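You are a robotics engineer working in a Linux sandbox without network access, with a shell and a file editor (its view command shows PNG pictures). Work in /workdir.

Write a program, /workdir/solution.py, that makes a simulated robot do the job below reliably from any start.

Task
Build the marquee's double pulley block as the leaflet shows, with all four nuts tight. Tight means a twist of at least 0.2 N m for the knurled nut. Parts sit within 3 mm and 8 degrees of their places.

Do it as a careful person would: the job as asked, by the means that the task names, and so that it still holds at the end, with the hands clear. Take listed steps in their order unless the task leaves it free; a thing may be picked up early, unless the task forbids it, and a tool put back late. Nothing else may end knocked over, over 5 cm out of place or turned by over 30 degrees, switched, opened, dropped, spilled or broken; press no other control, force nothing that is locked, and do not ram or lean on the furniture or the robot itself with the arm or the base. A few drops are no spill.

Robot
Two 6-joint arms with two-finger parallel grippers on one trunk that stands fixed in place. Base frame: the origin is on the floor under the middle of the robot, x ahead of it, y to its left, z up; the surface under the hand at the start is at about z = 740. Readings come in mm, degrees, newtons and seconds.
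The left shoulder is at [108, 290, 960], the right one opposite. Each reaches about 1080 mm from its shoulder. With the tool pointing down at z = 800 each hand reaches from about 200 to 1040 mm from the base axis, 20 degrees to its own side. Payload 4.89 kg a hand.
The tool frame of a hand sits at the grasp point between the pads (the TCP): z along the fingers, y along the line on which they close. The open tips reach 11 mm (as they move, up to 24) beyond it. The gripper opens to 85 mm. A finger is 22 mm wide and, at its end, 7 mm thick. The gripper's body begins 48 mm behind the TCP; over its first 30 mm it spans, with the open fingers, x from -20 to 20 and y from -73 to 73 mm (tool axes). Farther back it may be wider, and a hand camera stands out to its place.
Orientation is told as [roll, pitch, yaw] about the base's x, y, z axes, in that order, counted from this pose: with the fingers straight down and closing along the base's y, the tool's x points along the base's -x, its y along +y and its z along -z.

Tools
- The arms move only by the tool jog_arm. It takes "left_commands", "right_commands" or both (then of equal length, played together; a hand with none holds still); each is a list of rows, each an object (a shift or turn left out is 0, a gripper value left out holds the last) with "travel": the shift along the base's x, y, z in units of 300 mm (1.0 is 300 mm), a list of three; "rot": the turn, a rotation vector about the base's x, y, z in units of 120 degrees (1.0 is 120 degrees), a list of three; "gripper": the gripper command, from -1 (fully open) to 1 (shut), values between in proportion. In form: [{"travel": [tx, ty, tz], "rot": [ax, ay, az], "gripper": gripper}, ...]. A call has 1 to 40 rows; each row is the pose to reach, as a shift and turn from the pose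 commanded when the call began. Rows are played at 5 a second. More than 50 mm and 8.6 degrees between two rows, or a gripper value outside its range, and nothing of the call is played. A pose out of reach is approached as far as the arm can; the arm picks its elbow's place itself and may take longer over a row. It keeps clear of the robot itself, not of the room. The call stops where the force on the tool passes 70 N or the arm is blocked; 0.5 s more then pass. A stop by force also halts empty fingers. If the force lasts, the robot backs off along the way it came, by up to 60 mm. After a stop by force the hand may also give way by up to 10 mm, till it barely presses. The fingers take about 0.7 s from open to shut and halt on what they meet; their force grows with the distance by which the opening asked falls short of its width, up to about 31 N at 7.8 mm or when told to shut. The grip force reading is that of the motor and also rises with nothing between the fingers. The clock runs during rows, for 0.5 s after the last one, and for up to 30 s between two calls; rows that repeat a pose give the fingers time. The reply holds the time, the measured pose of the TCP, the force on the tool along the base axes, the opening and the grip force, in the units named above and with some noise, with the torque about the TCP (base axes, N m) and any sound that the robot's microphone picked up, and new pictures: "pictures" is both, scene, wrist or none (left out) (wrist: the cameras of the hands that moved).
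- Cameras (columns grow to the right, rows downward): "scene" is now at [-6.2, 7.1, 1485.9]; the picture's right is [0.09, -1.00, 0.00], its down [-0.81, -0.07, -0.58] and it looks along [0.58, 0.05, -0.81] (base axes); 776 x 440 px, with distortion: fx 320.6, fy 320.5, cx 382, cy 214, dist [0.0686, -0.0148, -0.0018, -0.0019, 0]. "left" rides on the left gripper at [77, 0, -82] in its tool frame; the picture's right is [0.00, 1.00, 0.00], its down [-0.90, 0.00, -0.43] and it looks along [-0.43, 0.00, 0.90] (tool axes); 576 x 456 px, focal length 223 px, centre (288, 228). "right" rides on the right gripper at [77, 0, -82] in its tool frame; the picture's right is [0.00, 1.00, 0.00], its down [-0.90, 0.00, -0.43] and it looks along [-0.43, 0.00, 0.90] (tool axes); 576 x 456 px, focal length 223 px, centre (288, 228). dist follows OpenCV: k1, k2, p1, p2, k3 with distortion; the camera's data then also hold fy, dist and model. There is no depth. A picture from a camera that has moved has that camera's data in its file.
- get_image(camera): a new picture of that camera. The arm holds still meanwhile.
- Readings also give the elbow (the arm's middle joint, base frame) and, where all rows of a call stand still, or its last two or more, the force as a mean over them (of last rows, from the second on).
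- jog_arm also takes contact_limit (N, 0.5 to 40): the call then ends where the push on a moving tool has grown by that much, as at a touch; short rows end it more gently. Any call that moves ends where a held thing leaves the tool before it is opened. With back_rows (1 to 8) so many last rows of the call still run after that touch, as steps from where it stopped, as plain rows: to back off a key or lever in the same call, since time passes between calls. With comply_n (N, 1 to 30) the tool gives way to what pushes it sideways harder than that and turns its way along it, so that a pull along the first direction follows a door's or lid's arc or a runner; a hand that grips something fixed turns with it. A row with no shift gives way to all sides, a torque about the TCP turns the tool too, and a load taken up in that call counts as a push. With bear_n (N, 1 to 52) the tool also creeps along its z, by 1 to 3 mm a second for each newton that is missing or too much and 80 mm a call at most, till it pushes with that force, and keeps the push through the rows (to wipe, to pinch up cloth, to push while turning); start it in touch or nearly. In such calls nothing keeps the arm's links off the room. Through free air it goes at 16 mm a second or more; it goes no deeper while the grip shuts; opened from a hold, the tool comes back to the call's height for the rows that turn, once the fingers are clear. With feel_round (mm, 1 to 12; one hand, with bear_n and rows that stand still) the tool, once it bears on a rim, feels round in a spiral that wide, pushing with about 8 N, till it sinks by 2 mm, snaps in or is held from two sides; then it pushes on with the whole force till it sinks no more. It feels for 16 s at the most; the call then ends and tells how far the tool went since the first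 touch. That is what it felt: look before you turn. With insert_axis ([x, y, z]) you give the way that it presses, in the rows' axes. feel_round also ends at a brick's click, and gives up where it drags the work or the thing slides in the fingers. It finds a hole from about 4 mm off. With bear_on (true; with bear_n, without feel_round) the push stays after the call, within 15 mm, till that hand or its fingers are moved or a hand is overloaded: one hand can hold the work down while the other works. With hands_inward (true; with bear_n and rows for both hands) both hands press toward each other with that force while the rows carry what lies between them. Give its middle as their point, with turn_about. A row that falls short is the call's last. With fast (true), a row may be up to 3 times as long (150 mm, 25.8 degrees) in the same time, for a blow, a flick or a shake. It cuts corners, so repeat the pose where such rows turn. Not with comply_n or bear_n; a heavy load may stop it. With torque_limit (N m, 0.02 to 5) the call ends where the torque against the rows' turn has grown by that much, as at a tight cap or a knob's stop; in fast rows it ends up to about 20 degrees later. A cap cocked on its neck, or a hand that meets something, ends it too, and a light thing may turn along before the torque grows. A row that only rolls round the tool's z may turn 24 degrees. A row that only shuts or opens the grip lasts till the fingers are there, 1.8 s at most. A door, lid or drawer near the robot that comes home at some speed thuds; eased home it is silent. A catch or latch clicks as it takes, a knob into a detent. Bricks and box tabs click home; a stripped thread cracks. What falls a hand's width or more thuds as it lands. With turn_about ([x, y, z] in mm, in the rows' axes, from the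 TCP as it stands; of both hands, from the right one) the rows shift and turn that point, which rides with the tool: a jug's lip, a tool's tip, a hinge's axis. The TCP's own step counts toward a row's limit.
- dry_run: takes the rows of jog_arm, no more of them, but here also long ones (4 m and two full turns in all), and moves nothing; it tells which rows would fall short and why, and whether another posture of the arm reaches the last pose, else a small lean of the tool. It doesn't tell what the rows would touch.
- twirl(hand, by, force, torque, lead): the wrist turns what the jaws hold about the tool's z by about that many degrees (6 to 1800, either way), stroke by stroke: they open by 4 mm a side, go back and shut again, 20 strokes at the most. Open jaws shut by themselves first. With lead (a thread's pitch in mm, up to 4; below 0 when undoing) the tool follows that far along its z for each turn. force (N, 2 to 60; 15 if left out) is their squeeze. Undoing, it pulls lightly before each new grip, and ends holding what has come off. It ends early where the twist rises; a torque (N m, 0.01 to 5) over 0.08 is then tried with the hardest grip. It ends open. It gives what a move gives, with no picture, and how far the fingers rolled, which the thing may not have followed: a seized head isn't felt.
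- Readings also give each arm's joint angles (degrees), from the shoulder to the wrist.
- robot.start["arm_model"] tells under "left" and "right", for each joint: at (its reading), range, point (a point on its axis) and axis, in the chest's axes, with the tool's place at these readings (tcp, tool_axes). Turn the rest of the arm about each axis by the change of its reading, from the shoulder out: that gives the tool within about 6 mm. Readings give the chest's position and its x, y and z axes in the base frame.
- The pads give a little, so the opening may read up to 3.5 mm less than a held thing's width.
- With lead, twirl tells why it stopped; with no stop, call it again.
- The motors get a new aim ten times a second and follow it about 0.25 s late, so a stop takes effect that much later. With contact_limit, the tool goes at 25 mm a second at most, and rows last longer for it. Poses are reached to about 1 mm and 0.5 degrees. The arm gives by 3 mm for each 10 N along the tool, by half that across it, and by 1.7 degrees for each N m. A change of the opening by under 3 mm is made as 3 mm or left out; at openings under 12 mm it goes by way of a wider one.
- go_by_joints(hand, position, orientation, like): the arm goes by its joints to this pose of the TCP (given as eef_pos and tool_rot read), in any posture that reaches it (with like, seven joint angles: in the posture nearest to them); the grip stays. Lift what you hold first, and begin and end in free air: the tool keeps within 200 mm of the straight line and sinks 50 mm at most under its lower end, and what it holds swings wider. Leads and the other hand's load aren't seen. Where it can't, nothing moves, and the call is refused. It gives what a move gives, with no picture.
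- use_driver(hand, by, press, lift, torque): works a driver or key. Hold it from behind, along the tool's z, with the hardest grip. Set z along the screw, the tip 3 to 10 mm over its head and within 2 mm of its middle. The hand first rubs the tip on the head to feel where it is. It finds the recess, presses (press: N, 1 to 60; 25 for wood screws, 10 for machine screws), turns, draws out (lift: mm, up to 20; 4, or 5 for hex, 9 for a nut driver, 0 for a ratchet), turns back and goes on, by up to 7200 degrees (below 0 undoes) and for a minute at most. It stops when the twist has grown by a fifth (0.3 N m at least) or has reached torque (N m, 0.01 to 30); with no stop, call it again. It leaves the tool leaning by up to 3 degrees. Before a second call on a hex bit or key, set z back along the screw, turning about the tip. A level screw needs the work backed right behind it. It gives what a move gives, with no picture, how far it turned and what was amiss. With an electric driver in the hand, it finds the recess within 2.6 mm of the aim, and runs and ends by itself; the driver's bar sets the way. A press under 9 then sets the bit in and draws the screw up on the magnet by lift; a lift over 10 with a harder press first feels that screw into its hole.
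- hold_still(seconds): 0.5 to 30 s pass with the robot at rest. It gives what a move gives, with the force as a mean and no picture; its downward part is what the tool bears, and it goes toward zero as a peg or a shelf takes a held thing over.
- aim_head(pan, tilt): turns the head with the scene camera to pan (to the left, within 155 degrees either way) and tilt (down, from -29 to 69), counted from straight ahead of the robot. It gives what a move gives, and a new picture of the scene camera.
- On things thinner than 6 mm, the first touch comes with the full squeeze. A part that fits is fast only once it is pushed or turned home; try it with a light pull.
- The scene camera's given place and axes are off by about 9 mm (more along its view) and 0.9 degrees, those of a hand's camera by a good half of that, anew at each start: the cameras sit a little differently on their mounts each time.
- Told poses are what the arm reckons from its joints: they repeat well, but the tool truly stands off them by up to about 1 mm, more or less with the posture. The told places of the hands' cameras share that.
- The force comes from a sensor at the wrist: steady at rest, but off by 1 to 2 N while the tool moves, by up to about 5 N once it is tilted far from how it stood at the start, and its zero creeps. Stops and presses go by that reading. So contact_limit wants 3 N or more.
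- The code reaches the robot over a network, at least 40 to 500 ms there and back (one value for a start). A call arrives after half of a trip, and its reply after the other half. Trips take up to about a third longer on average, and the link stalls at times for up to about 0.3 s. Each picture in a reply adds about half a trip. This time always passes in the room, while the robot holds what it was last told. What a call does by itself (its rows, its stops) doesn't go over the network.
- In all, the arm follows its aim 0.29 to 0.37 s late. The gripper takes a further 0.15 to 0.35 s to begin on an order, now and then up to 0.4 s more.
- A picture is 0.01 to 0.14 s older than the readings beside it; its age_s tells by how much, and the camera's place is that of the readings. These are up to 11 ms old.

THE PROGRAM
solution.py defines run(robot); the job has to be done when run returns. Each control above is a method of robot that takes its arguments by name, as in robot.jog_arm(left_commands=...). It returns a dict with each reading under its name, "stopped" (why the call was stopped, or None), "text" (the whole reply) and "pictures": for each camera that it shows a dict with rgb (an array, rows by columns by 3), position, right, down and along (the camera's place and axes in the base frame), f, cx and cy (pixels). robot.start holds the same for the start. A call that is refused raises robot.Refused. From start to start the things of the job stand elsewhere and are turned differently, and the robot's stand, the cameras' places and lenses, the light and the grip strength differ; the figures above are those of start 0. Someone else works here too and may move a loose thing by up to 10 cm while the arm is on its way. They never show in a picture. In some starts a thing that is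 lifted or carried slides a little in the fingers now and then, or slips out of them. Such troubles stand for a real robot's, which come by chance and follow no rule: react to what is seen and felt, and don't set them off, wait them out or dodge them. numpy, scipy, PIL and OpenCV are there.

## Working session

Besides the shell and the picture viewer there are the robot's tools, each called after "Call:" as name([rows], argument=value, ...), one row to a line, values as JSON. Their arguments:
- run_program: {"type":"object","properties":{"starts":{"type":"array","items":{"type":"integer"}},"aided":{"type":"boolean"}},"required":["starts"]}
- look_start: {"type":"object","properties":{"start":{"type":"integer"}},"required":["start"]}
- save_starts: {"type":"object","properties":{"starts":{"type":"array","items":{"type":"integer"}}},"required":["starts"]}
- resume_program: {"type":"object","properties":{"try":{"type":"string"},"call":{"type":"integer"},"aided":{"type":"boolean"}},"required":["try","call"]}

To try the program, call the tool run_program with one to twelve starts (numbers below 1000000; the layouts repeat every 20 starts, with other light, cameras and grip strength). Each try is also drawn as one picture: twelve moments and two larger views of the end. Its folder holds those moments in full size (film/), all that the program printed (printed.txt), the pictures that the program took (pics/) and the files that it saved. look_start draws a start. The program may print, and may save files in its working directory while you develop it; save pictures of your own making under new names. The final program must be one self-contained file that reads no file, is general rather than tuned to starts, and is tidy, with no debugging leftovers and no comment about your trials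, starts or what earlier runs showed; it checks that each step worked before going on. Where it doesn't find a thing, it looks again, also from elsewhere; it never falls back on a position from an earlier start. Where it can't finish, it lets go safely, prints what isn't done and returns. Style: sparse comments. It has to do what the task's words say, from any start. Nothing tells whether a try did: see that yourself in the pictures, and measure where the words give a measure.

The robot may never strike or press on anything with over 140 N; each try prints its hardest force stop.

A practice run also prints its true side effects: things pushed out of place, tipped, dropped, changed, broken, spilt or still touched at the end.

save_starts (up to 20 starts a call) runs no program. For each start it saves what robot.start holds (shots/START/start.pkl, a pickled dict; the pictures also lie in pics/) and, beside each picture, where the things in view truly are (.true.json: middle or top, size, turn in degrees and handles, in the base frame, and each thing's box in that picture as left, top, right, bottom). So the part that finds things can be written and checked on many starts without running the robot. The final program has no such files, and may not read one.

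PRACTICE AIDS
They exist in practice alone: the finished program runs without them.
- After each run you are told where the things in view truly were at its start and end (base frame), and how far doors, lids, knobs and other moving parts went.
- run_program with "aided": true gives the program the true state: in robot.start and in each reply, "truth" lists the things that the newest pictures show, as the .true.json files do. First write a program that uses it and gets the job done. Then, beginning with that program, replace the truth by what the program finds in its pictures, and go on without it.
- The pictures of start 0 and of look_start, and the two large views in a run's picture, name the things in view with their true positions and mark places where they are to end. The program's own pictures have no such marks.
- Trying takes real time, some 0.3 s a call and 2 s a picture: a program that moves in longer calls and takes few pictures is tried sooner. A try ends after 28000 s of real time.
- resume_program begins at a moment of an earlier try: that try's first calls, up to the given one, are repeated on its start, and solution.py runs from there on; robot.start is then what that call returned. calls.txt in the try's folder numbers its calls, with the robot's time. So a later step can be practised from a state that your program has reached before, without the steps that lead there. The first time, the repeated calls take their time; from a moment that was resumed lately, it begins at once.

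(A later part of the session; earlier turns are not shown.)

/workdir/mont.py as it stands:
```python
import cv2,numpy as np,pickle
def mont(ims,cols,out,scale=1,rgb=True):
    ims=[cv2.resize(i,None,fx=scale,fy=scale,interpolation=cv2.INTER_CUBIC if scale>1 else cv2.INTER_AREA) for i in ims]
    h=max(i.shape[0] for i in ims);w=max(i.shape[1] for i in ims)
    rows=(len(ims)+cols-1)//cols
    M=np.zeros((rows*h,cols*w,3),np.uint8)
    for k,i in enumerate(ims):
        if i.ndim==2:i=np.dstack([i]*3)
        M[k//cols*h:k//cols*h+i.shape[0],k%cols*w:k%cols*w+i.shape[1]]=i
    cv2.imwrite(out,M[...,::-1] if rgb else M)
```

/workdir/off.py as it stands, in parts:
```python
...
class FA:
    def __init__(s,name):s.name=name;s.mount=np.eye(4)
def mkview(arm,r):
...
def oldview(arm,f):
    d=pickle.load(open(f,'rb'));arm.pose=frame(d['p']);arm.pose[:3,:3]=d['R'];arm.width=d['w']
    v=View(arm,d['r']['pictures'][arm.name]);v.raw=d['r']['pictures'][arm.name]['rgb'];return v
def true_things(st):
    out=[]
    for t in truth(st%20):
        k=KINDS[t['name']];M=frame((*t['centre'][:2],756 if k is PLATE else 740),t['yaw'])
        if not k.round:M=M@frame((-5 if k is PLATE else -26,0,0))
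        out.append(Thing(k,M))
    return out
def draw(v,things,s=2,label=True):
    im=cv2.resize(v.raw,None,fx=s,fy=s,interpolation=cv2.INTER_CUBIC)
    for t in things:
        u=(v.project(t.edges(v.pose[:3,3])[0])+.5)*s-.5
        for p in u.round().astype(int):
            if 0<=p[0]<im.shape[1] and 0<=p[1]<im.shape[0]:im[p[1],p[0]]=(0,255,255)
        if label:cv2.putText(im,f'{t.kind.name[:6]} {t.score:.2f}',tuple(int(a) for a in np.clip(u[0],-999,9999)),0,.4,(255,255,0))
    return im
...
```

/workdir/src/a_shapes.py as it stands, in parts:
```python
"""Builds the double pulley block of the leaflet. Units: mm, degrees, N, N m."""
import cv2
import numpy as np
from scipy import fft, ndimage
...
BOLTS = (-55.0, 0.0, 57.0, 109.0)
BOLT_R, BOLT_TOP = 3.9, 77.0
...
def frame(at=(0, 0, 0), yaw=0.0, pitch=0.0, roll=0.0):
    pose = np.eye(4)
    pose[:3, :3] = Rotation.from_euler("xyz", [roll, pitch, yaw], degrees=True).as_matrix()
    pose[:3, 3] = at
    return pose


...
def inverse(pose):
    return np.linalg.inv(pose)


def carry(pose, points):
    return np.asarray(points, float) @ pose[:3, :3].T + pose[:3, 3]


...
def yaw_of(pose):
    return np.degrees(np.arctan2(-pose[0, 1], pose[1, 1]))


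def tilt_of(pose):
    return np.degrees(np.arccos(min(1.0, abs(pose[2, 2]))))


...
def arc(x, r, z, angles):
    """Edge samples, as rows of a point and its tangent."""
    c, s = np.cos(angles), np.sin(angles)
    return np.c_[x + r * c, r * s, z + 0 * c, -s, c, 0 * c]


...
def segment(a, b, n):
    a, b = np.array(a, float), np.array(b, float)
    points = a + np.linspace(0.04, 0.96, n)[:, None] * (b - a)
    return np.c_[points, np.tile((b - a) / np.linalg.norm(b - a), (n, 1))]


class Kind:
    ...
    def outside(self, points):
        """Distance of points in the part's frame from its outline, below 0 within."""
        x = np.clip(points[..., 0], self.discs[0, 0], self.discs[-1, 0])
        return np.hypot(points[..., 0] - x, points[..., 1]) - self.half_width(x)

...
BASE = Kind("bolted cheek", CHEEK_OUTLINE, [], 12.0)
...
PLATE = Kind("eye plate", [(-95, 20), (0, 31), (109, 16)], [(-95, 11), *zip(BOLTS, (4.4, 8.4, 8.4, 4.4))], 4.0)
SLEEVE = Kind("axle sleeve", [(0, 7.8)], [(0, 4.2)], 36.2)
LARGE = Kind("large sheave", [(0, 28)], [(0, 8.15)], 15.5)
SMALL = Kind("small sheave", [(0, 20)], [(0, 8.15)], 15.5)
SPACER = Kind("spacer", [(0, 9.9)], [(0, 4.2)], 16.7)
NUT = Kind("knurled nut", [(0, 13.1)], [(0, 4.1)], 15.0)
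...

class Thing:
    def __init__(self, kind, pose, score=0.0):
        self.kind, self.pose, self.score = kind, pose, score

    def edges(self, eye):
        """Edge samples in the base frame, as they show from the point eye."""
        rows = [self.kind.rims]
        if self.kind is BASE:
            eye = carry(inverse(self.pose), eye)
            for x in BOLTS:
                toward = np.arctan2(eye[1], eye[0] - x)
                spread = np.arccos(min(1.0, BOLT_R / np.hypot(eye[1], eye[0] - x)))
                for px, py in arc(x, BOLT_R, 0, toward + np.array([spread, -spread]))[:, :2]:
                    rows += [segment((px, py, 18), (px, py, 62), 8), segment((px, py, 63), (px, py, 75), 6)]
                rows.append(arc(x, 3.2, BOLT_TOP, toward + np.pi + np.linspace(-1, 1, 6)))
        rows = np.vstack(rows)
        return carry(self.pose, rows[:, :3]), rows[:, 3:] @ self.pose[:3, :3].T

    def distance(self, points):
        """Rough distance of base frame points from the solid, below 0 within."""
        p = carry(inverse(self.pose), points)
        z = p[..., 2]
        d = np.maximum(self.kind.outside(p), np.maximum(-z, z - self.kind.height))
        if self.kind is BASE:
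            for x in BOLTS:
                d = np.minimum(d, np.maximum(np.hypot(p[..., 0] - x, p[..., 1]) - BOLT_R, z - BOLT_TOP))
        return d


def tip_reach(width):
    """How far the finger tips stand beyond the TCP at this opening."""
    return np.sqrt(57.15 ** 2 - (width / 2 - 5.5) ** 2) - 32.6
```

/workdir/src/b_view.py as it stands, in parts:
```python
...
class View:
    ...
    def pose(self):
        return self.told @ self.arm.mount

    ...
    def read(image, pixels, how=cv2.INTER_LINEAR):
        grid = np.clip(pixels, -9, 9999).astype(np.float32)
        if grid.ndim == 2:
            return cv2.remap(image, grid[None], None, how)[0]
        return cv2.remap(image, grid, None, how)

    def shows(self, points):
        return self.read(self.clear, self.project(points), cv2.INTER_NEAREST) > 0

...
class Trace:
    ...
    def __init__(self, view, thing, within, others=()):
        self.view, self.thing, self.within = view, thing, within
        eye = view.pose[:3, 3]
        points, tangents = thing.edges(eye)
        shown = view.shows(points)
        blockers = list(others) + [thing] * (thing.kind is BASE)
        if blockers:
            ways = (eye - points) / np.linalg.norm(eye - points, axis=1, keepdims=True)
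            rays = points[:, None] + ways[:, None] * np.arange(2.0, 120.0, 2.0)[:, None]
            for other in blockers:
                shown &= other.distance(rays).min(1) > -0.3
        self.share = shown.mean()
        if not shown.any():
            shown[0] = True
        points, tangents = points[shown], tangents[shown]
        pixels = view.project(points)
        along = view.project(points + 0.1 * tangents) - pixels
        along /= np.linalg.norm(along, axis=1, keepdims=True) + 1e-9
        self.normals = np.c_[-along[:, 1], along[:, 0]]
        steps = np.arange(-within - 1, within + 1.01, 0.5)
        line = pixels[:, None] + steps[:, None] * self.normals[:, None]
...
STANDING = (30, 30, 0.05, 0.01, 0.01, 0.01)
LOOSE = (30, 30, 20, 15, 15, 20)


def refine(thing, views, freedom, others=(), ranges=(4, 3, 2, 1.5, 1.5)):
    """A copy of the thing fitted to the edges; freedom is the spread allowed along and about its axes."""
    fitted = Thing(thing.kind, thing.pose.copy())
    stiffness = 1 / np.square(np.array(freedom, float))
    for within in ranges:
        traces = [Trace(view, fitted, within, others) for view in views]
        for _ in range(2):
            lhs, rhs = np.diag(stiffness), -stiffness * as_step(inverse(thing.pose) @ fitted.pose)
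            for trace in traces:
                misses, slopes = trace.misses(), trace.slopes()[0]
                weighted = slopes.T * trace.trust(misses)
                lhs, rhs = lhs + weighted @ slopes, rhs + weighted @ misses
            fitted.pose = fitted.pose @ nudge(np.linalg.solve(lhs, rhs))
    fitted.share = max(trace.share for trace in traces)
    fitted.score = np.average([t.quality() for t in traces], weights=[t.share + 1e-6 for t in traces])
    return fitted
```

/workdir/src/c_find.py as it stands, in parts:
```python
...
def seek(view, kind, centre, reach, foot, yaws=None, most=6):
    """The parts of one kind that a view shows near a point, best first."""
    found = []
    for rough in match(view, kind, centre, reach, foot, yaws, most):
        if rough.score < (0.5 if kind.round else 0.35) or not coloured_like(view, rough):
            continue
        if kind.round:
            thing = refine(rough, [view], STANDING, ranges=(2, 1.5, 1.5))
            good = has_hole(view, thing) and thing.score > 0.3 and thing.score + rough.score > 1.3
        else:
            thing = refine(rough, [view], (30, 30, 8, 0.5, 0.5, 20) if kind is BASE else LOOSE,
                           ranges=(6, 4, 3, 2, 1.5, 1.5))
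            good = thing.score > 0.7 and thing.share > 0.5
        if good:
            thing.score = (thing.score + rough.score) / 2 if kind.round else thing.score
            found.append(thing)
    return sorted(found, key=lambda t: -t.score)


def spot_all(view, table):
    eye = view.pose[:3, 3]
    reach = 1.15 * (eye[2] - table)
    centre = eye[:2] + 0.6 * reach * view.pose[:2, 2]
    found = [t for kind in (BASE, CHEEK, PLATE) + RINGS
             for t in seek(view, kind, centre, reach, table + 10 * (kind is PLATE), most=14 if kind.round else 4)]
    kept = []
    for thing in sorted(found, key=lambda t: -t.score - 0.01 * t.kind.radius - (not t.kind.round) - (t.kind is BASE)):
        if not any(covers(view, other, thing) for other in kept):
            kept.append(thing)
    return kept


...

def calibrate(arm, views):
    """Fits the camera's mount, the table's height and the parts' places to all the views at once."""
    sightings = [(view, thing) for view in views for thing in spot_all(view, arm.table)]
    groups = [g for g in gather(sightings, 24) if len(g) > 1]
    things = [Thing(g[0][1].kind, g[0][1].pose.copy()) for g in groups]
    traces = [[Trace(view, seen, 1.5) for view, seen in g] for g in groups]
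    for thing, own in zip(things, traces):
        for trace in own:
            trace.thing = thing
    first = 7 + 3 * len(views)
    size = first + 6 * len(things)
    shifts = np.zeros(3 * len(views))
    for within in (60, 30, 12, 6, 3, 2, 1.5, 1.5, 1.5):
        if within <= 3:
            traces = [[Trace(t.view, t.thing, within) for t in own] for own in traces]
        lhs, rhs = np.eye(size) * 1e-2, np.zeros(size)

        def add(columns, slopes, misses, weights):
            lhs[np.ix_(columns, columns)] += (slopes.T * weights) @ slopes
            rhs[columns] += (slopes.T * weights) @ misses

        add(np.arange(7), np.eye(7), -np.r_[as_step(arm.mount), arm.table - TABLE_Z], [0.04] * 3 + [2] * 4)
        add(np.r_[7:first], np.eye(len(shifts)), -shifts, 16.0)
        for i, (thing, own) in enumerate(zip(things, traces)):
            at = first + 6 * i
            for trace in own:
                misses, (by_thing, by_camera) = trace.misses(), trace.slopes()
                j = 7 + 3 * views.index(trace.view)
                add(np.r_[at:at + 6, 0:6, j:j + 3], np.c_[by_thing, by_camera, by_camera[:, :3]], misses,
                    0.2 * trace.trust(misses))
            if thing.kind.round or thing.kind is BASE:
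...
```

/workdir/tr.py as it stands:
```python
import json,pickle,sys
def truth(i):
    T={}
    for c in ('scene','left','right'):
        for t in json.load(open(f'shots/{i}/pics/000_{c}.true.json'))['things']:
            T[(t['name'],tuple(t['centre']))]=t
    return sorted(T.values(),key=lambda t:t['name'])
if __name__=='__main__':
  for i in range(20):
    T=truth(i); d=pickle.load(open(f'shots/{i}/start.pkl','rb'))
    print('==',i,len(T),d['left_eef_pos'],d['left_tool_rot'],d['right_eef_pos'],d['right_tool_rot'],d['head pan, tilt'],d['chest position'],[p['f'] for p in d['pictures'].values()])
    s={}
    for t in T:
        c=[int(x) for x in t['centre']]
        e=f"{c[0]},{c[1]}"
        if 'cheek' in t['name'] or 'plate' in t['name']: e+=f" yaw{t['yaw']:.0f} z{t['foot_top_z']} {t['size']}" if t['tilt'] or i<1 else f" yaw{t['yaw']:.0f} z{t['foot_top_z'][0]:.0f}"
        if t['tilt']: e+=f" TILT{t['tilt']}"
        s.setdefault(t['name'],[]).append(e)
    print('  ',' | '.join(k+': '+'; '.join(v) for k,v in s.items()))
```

```bash
cd /workdir && grep -n "^  #" runs/005_start9/log.txt | sed -n '62,92p;216,222p' | sed 's/ M \[[^]]*\]//' | cut -c1-190; grep -rn -i -A6 "dry" runs/00[23]*/printed.txt | cut -c1-300 | head -20; python -c "
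import pickle;d=pickle.load(open('shots/0/start.pkl','rb'));print([j['range'] for j in d['arm_model']['left']['joints']] if 'joints' in d['arm_model']['left'] else d['arm_model']['left'].keys());print(list(d.keys()))"
```

```text
85:  #62 103.4s/100 jog_a l 7 [ 0.  0. -7.]  -> [616.5, 144.0, 858.3] [-0.2, 0.0, 0.2] F [-0.1, 0.7, 0.3] w 16.0 22.5  
86:  #63 105.1s/103 jog_a l 4 [ 0.  0. -3.]  -> [616.4, 144.1, 855.1] [-0.2, 0.0, 0.2] F [0.2, 0.4, 0.7] w 16.0 23.2  
87:  #64 106.8s/105 jog_a l 4 [ 0.  0. -3.]  -> [616.5, 144.0, 852.1] [-0.2, 0.0, 0.2] F [-0.3, 0.8, 0.4] w 16.0 22.8  
88:  #65 108.4s/107 jog_a l 3 [ 0.  0. 14.]  -> [616.5, 143.9, 866.3] [-0.2, 0.0, 0.2] F [0.3, 0.1, 0.4] w 16.0 22.4  
89:  #66 109.9s/108 jog_a l 3 [ 0.24  0.49 -0.99]  -> [616.6, 144.1, 865.0] [-0.2, 0.0, 0.2] F [0.3, 0.5, 0.2] w 16.0 23.0  
90:  #67 pic left
92:  #68 112.8s/112 jog_a l 7 [ 0.  0. -7.]  -> [616.9, 144.8, 858.2] [-0.2, 0.0, 0.2] F [-0.1, 0.2, -0.2] w 16.0 22.7  
93:  #69 114.5s/114 jog_a l 4 [ 0.  0. -3.]  -> [617.0, 144.6, 855.6] [-0.2, 0.0, 0.2] F [-0.2, 0.1, 0.6] w 16.0 22.9  
94:  #70 116.2s/116 jog_a l 4 [ 0.  0. -3.]  -> [616.9, 144.7, 852.3] [-0.2, 0.0, 0.2] F [-0.6, 0.3, 0.5] w 16.0 23.2  
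95:  #71 117.8s/118 jog_a l 3 [ 0.  0. 14.]  -> [616.9, 145.0, 866.3] [-0.2, 0.0, 0.2] F [0.0, 0.3, 0.3] w 16.0 22.8  
96:  #72 119.3s/120 jog_a l 3 [-0.06  0.07 -1.04]  -> [616.9, 145.0, 866.1] [-0.2, 0.0, 0.2] F [0.0, 0.3, 0.2] w 16.0 22.8  
97:  #73 pic left
99:  #74 122.1s/124 jog_a l 7 [ 0.  0. -7.]  -> [616.9, 144.6, 858.6] [-0.2, 0.0, 0.2] F [0.2, 0.5, 0.5] w 16.0 22.6  
100:  #75 123.8s/126 jog_a l 4 [ 0.  0. -3.]  -> [616.8, 144.8, 855.7] [-0.2, 0.0, 0.2] F [-0.2, 0.2, 0.7] w 16.0 23.4  
101:  #76 125.5s/128 jog_a l 4 [ 0.  0. -3.]  -> [616.8, 144.7, 852.7] [-0.2, 0.0, 0.2] F [-0.2, 0.0, 0.8] w 16.0 22.5  
102:  #77 127.1s/130 jog_a l 3 [ 0.  0. 14.]  -> [617.2, 144.8, 866.2] [-0.2, 0.0, 0.2] F [0.2, 0.6, 0.3] w 16.0 22.9  
103:  #78 128.6s/132 jog_a l 3 [-0.23  1.83 -0.81]  -> [616.1, 147.0, 865.9] [-0.2, 0.0, 0.2] F [-0.1, 0.2, -0.3] w 16.0 22.5  
104:  #79 pic left
106:  #80 131.4s/136 jog_a l 7 [ 0.  0. -7.]  -> [616.4, 146.9, 862.5] [-0.2, -0.1, 0.2] F [-1.8, 0.7, 10.0] w 16.0 22.9  
107:  #81 133.0s/139 jog_a l 3 [ 0.  0. 14.]  -> [616.4, 146.7, 872.2] [-0.2, 0.0, 0.2] F [-0.1, 0.1, 0.1] w 16.0 22.6  
108:  #82 134.5s/141 jog_a l 3 [ 0.39 -2.4  -6.91]  -> [616.9, 144.0, 865.6] [-0.2, 0.0, 0.2] F [0.2, 0.5, 0.8] w 16.0 22.7  
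109:  #83 pic left
110:  #84 136.1s/143 jog_a l 1 [ 0.07  0.06 -0.3 ]  -> [616.9, 144.0, 865.7] [-0.2, 0.0, 0.2] F [0.0, 0.3, 0.6] w 16.0 22.5  
111:  #85 139.8s/148 jog_a l 14 [  0.   0. -66.] {'contact_limit': 5} -> [616.8, 144.0, 798.9] [-0.2, 0.0, 0.2] F [-0.5, 0.7, 0.2] w 16.0 22.9  
112:  #86 141.6s/150 jog_a l 6 [ 0.  0. -6.] {'contact_limit': 3} -> [616.8, 144.2, 797.0] [-0.2, 0.0, 0.2] F [-0.5, 0.1, 1.6] w 16.0 22.8 stopped in row 5 (left hand): the force on the tool
113:  #87 143.1s/151 jog_a l 1 [0. 0. 0.]  -> [616.8, 144.2, 797.0] [-0.2, 0.0, 0.2] F [-0.7, 0.2, 1.5] w 25.6 0.0  
114:  #88 144.7s/152 jog_a l 3 [  0.   0. 100.]  -> [617.1, 144.0, 897.3] [-0.2, -0.1, 0.2] F [-0.6, 0.4, 0.9] w 25.6 0.1  
115:  #89 146.6s/153 jog_a l 5 [-128.28   37.55  -17.3 ]  -> [488.3, 181.9, 879.9] [0.3, 0.1, -0.3] F [-0.1, -0.3, 1.2] w 33.6 0.0  
116:  #90 pic left
118:  #91 148.5s/155 jog_a l 2 [  0.47  -0.54 -72.71]  -> [488.9, 181.7, 807.4] [-0.2, 0.1, 0.2] F [0.1, 0.2, 1.0] w 33.6 0.1  
119:  #92 150.4s/158 jog_a l 5 [ -0.13  -0.34 -40.21]  -> [488.8, 180.6, 767.3] [-0.2, 0.1, 0.2] F [-0.5, 0.2, 1.3] w 33.6 0.0  
269:  #216 344.5s/446 jog_a l 3 [ 0.27 -2.73 -7.02]  -> [564.1, 244.4, 848.9] [-0.3, 0.1, 0.7] F [0.3, 0.1, 0.3] w 25.6 22.5  
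270:  #217 pic left
271:  #218 346.1s/448 jog_a l 1 [-0.36  0.4  -0.13]  -> [563.4, 245.4, 848.5] [0.3, 0.0, 0.1] F [0.3, 0.0, 0.6] w 25.6 22.5  
272:  #219 348.7s/452 jog_a l 15 [  0.   0. -15.] {'contact_limit': 3} -> [564.1, 245.3, 842.7] [0.3, 0.0, 0.1] F [0.3, -0.5, 1.5] w 25.6 22.8 stopped in row 9 (left hand): the force on the 
273:  #220 378.8s/486 twirl l   {'hand': 'left', 'by': 360, 'force': 15, 'torque': 0.3, 'lead': 1.25} -> [564.2, 246.0, 842.3] [0.9, -0.2, -0.3] F [-0.5, -0.3, 0.9] w 38.8 0.1  ['fingers rol
298:  #221 pic left
299:  #222 409.6s/523 twirl l   {'hand': 'left', 'by': 360, 'force': 15, 'torque': 0.3, 'lead': 1.25} -> [563.5, 245.9, 842.0] [1.4, -0.2, 0.0] F [-0.8, 0.0, 1.0] w 38.8 0.0  ['fingers rolle
dict_keys(['at', 'range', 'point', 'axis', 'slides', 'tcp', 'tool_axes'])
['stopped', 'text', 'time', 'left_eef_pos', 'left_tool_rot', 'left_contact_force', 'left_moment', 'left_grip_width', 'left_gripper_force', 'left_joint angles', 'left_elbow', 'right_eef_pos', 'right_tool_rot', 'right_contact_force', 'right_moment', 'right_grip_width', 'right_gripper_force', 'right_joint angles', 'right_elbow', 'chest position', 'chest axes', 'head pan, tilt', 'pictures', 'arm_model']
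```

```bash
cd /workdir && cat > t5.py <<'E'
from off import *
for i in range(20):
    T=true_things(i);r=lambda p,s:np.hypot(p[0]-60,p[1]-420*s)
    b=[t for t in T if t.kind is BASE][0];B=[carry(b.pose,(x,0,0)) for x in BOLTS]
    odd=[(t.kind.name[:7],int(r(t.pose[:3,3],1)),int(r(t.pose[:3,3],-1))) for t in T if min(r(t.pose[:3,3],1),r(t.pose[:3,3],-1))<320 or not t.kind.round and t.kind is not BASE]
    print(i,'yaw',int(yaw_of(b.pose)),'L',[int(r(p,1)) for p in B],'R',[int(r(p,-1)) for p in B],odd)
E
python t5.py
```

```text
0 yaw -168 L [753, 709, 665, 627] R [879, 830, 780, 735] [('drilled', 584, 502), ('eye pla', 860, 639)]
1 yaw -180 L [764, 717, 669, 626] R [813, 769, 724, 685] [('drilled', 673, 519), ('eye pla', 974, 679)]
2 yaw 130 L [635, 582, 527, 477] R [692, 696, 705, 717] [('drilled', 839, 587), ('eye pla', 898, 495), ('large s', 300, 650)]
3 yaw -77 L [436, 475, 519, 561] R [727, 689, 652, 620] [('drilled', 699, 309), ('eye pla', 787, 621), ('spacer', 280, 794)]
4 yaw -86 L [626, 662, 701, 738] R [716, 683, 651, 625] [('drilled', 674, 392), ('eye pla', 835, 511), ('knurled', 837, 302)]
5 yaw -95 L [590, 624, 662, 699] R [634, 592, 552, 518] [('drilled', 805, 349), ('eye pla', 933, 543), ('knurled', 956, 318), ('knurled', 783, 282)]
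6 yaw 4 L [625, 660, 699, 736] R [556, 600, 648, 693] [('drilled', 692, 347), ('eye pla', 907, 519), ('knurled', 887, 277)]
7 yaw -27 L [528, 582, 639, 691] R [702, 715, 733, 753] [('drilled', 829, 328), ('eye pla', 870, 678), ('knurled', 865, 303)]
8 yaw -94 L [402, 412, 429, 451] R [862, 812, 761, 715] [('drilled', 679, 450), ('eye pla', 710, 570), ('spacer', 278, 768)]
9 yaw 118 L [666, 621, 575, 536] R [776, 791, 810, 830] [('drilled', 813, 289), ('eye pla', 845, 583)]
10 yaw -176 L [663, 613, 561, 515] R [891, 850, 810, 775] [('drilled', 655, 590), ('eye pla', 876, 737)]
11 yaw -85 L [611, 643, 679, 715] R [768, 733, 700, 673] [('drilled', 861, 355), ('eye pla', 866, 613)]
12 yaw 56 L [616, 608, 605, 606] R [594, 647, 703, 754] [('drilled', 633, 356), ('eye pla', 908, 540), ('large s', 312, 762), ('spacer', 775, 317)]
13 yaw 104 L [561, 530, 502, 481] R [810, 843, 881, 916] [('drilled', 729, 810), ('eye pla', 820, 562)]
14 yaw -89 L [612, 639, 671, 703] R [777, 739, 702, 670] [('drilled', 1019, 552), ('eye pla', 911, 673)]
15 yaw 159 L [688, 633, 576, 524] R [876, 853, 833, 817] [('drilled', 790, 568), ('eye pla', 931, 679)]
16 yaw 72 L [718, 704, 694, 689] R [733, 778, 826, 871] [('drilled', 798, 475), ('eye pla', 888, 688)]
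17 yaw -31 L [660, 715, 772, 824] R [766, 783, 805, 827] [('drilled', 726, 600), ('eye pla', 927, 699)]
18 yaw -83 L [525, 561, 601, 640] R [725, 687, 651, 620] [('drilled', 614, 451), ('eye pla', 787, 615)]
19 yaw -86 L [576, 614, 656, 697] R [664, 628, 593, 565] [('drilled', 730, 332), ('eye pla', 838, 519), ('knurled', 764, 246), ('knurled', 670, 286)]
```

```bash
cd /workdir && python - <<'E'
import re
s=open('src/a_shapes.py').read()
s=s.replace('import cv2\n','import copy\n\nimport cv2\n',1)
s=s.replace('[(0, 7.8)], [(0, 4.2)], 36.2','[(0, 7.9)], [(0, 4.3)], 36.2').replace('[(0, 9.9)], [(0, 4.2)], 16.7','[(0, 9.95)], [(0, 4.3)], 16.7')
open('src/a_shapes.py','w').write(s[:s.index('class Thing:')])
s=open('src/b_view.py').read()
a=s.index('        points, tangents = thing.edges(eye)');b=s.index('        if not shown.any():')
s=s[:a]+'''        rows = thing.edges(carry(inverse(thing.pose), eye))
        points, tangents = carry(thing.pose, rows[:, :3]), rows[:, 3:] @ thing.pose[:3, :3].T
        shown = view.shows(points)
        for other in others:
            shown &= other.distance(rays(points, eye)).min(1) > -0.3
        self.share = shown.mean()
'''+s[b:]
s=s.replace('fitted = Thing(thing.kind, thing.pose.copy())','fitted = thing.at(thing.pose)')
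s=s.replace('LOOSE = (30, 30, 20, 15, 15, 20)\n','LOOSE = (30, 30, 20, 15, 15, 20)\nWIDE = (7, 5, 4, 3, 2, 1.5, 1.5)\nNARROW = (2, 1.5, 1.5)\n')
open('src/b_view.py','w').write(s)
E
cat >> src/a_shapes.py <<'E'
class Solid:
    def __init__(self, pose):
        self.pose = pose

    def distance(self, points):
        """Rough distance of points from the solid, below 0 within; depth gives the same in its own frame."""
        return self.depth(carry(inverse(self.pose), points))


class Thing(Solid):
    """A part at a pose; score and share tell how well it fitted its pictures and how much of it showed."""

    def __init__(self, kind, pose, score=0.0):
        super().__init__(pose)
        self.kind, self.score, self.share = kind, score, 1.0

    def at(self, pose):
        twin = copy.copy(self)
        twin.pose = pose
        return twin

    def edges(self, eye):
        return self.kind.rims

    def depth(self, p):
        return np.maximum(self.kind.outside(p), np.maximum(-p[..., 2], p[..., 2] - self.kind.height))


class Block(Thing):
    """The bolted cheek with the parts that sit on it, their poses in its frame."""

    def __init__(self, pose):
        super().__init__(BASE, pose)
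        self.parts = []

    def edges(self, eye):
        rows = [BASE.rims] + [part.kind.rims + np.r_[part.pose[:3, 3], 0, 0, 0] for part in self.parts]
        for x in BOLTS:
            toward = np.arctan2(eye[1], eye[0] - x)
            spread = np.arccos(min(1.0, BOLT_R / np.hypot(eye[1], eye[0] - x)))
            for px, py in arc(x, BOLT_R, 0, toward + np.array([spread, -spread]))[:, :2]:
                rows += [segment((px, py, 18), (px, py, 62), 8), segment((px, py, 63), (px, py, 75), 6)]
            rows.append(arc(x, 3.2, BOLT_TOP, toward + np.pi + np.linspace(-1, 1, 6)))
        rows = np.vstack(rows)
        return rows[self.depth(rays(rows[:, :3], eye)).min(1) > -0.3]

    def depth(self, p):
        bolts = [np.maximum(np.hypot(p[..., 0] - x, p[..., 1]) - BOLT_R, p[..., 2] - BOLT_TOP) for x in BOLTS]
        return np.min([super().depth(p)] + bolts + [part.distance(p) for part in self.parts], 0)


class Rack(Solid):
    """The stand of the eye plate, in the frame of the plate as it lies on it."""
    BOXES = (((17, -46, -13), (82, 85, 3)), ((-41, -46, -8), (5, 85, 8)), ((75, -46, -8), (5, 85, 8)))

    def depth(self, p):
        return np.min([(abs(p - middle) - half).max(-1) for middle, half in self.BOXES], 0)


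class Leaflet(Solid):
    """A tent card whose front foot runs along its y axis."""

    def __init__(self, pose, half_width):
        super().__init__(pose)
        self.half_width = half_width

    def depth(self, p):
        return np.max([0.42 * p[..., 2] - 0.91 * p[..., 0], abs(p[..., 1]) - self.half_width, p[..., 2] - 280], 0)


def rays(points, eye):
    ways = (eye - points) / np.linalg.norm(eye - points, axis=1, keepdims=True)
    return points[:, None] + ways[:, None] * np.arange(2.0, 110.0, 2.5)[:, None]


def tip_reach(width):
    """How far the finger tips stand beyond the TCP at this opening."""
    return np.sqrt(57.15 ** 2 - (width / 2 - 5.5) ** 2) - 32.6


def box_skin(limits, step):
    axes = [np.linspace(low, high, int((high - low) / step) + 2) for low, high in limits]
    grid = np.stack(np.meshgrid(*axes, indexing="ij"), -1)
    skin = np.ones(grid.shape[:3], bool)
    skin[1:-1, 1:-1, :-1] = False
    return grid[skin]


def hand_points(width):
    """Points on the fingers, body, camera and wrist at this opening, in the tool frame."""
    y, tip = width / 2, tip_reach(width)
    half = np.vstack([box_skin(((-11, 11), (y, y + 8), (tip - 18, tip)), 6),
                      box_skin(((-11, 11), (y, y + 16), (tip - 38, tip - 18)), 7),
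                      box_skin(((-18, 18), (y, y + 30), (-48, tip - 38)), 9),
                      box_skin(((-38, 38), (0, 73), (-85, -48)), 14),
                      box_skin(((40, 102), (0, 25), (-110, -62)), 18),
                      box_skin(((-65, 65), (0, 65), (-260, -110)), 40)])
    return np.vstack([half, half * (1, -1, 1)])


E
python - <<'E'
s=open('/workdir/src/c_find.py').read()
s=s.replace('ranges=(2, 1.5, 1.5))','ranges=NARROW)')
s=s.replace('''            thing = refine(rough, [view], (30, 30, 8, 0.5, 0.5, 20) if kind is BASE else LOOSE,
                           ranges=(6, 4, 3, 2, 1.5, 1.5))
''','''            start, freedom = (Block(rough.pose), (30, 30, 8, 0.5, 0.5, 20)) if kind is BASE else (rough, LOOSE)
            thing = refine(start, [view], freedom, ranges=WIDE)
''')
s=s.replace('def spot_all(view, table):\n    eye = view.pose[:3, 3]\n','def spot_all(view):\n    eye, table = view.pose[:3, 3], view.arm.table\n')
s=s.replace('def calibrate(arm, views):','def calibrate(arm, views, sightings):').replace('    sightings = [(view, thing) for view in views for thing in spot_all(view, arm.table)]\n','')
s=s.replace('things = [Thing(g[0][1].kind, g[0][1].pose.copy()) for g in groups]','things = [copy.copy(g[0][1]) for g in groups]')
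s=s.replace('    shifts = np.zeros(3 * len(views))\n','    shifts = np.zeros(3 * len(views))\n    steadiness = np.repeat([16.0 if tilt_of(view.tool) < 3 else 2.0 for view in views], 3)\n').replace('-shifts, 16.0)','-shifts, steadiness)')
open('/workdir/src/c_find.py','w').write(s)
s=open('/workdir/off.py').read()
s=s.replace("t.edges(v.pose[:3,3])[0]","carry(t.pose,t.edges(carry(inverse(t.pose),v.pose[:3,3]))[:,:3])").replace("s.name=name;s.mount=np.eye(4)","s.name=name;s.mount=np.eye(4);s.table=740.")
open('/workdir/off.py','w').write(s)
E
cat > t6.py <<'E'
from off import *
ims=[]
for st in (0,1,4,6,15,17):
  for n in ('left',):
    a=FA(n)
    for k in ('s0','s1'):
        v=oldview(a,f'runs/004_start{st}/x_{n}_{k}.pkl')
        r,g,b=np.moveaxis(np.log((v.rgb+4)/(v.table+4)),-1,0);red=r-g;blue=b-g
        bare=(abs(red)<.11)&(abs(blue+.03)<.14);white=(g>0.0)&(red>.12)&(red<.45)&(blue>.05)
        im=v.raw.copy();im[bare]=im[bare]//2+np.array([0,0,127],np.uint8);im[white]=(255,0,255)
        ims.append(im)
mont(ims,4,'/tmp/a.png',.55)
E
python t6.py
```

```text
(no output)
```

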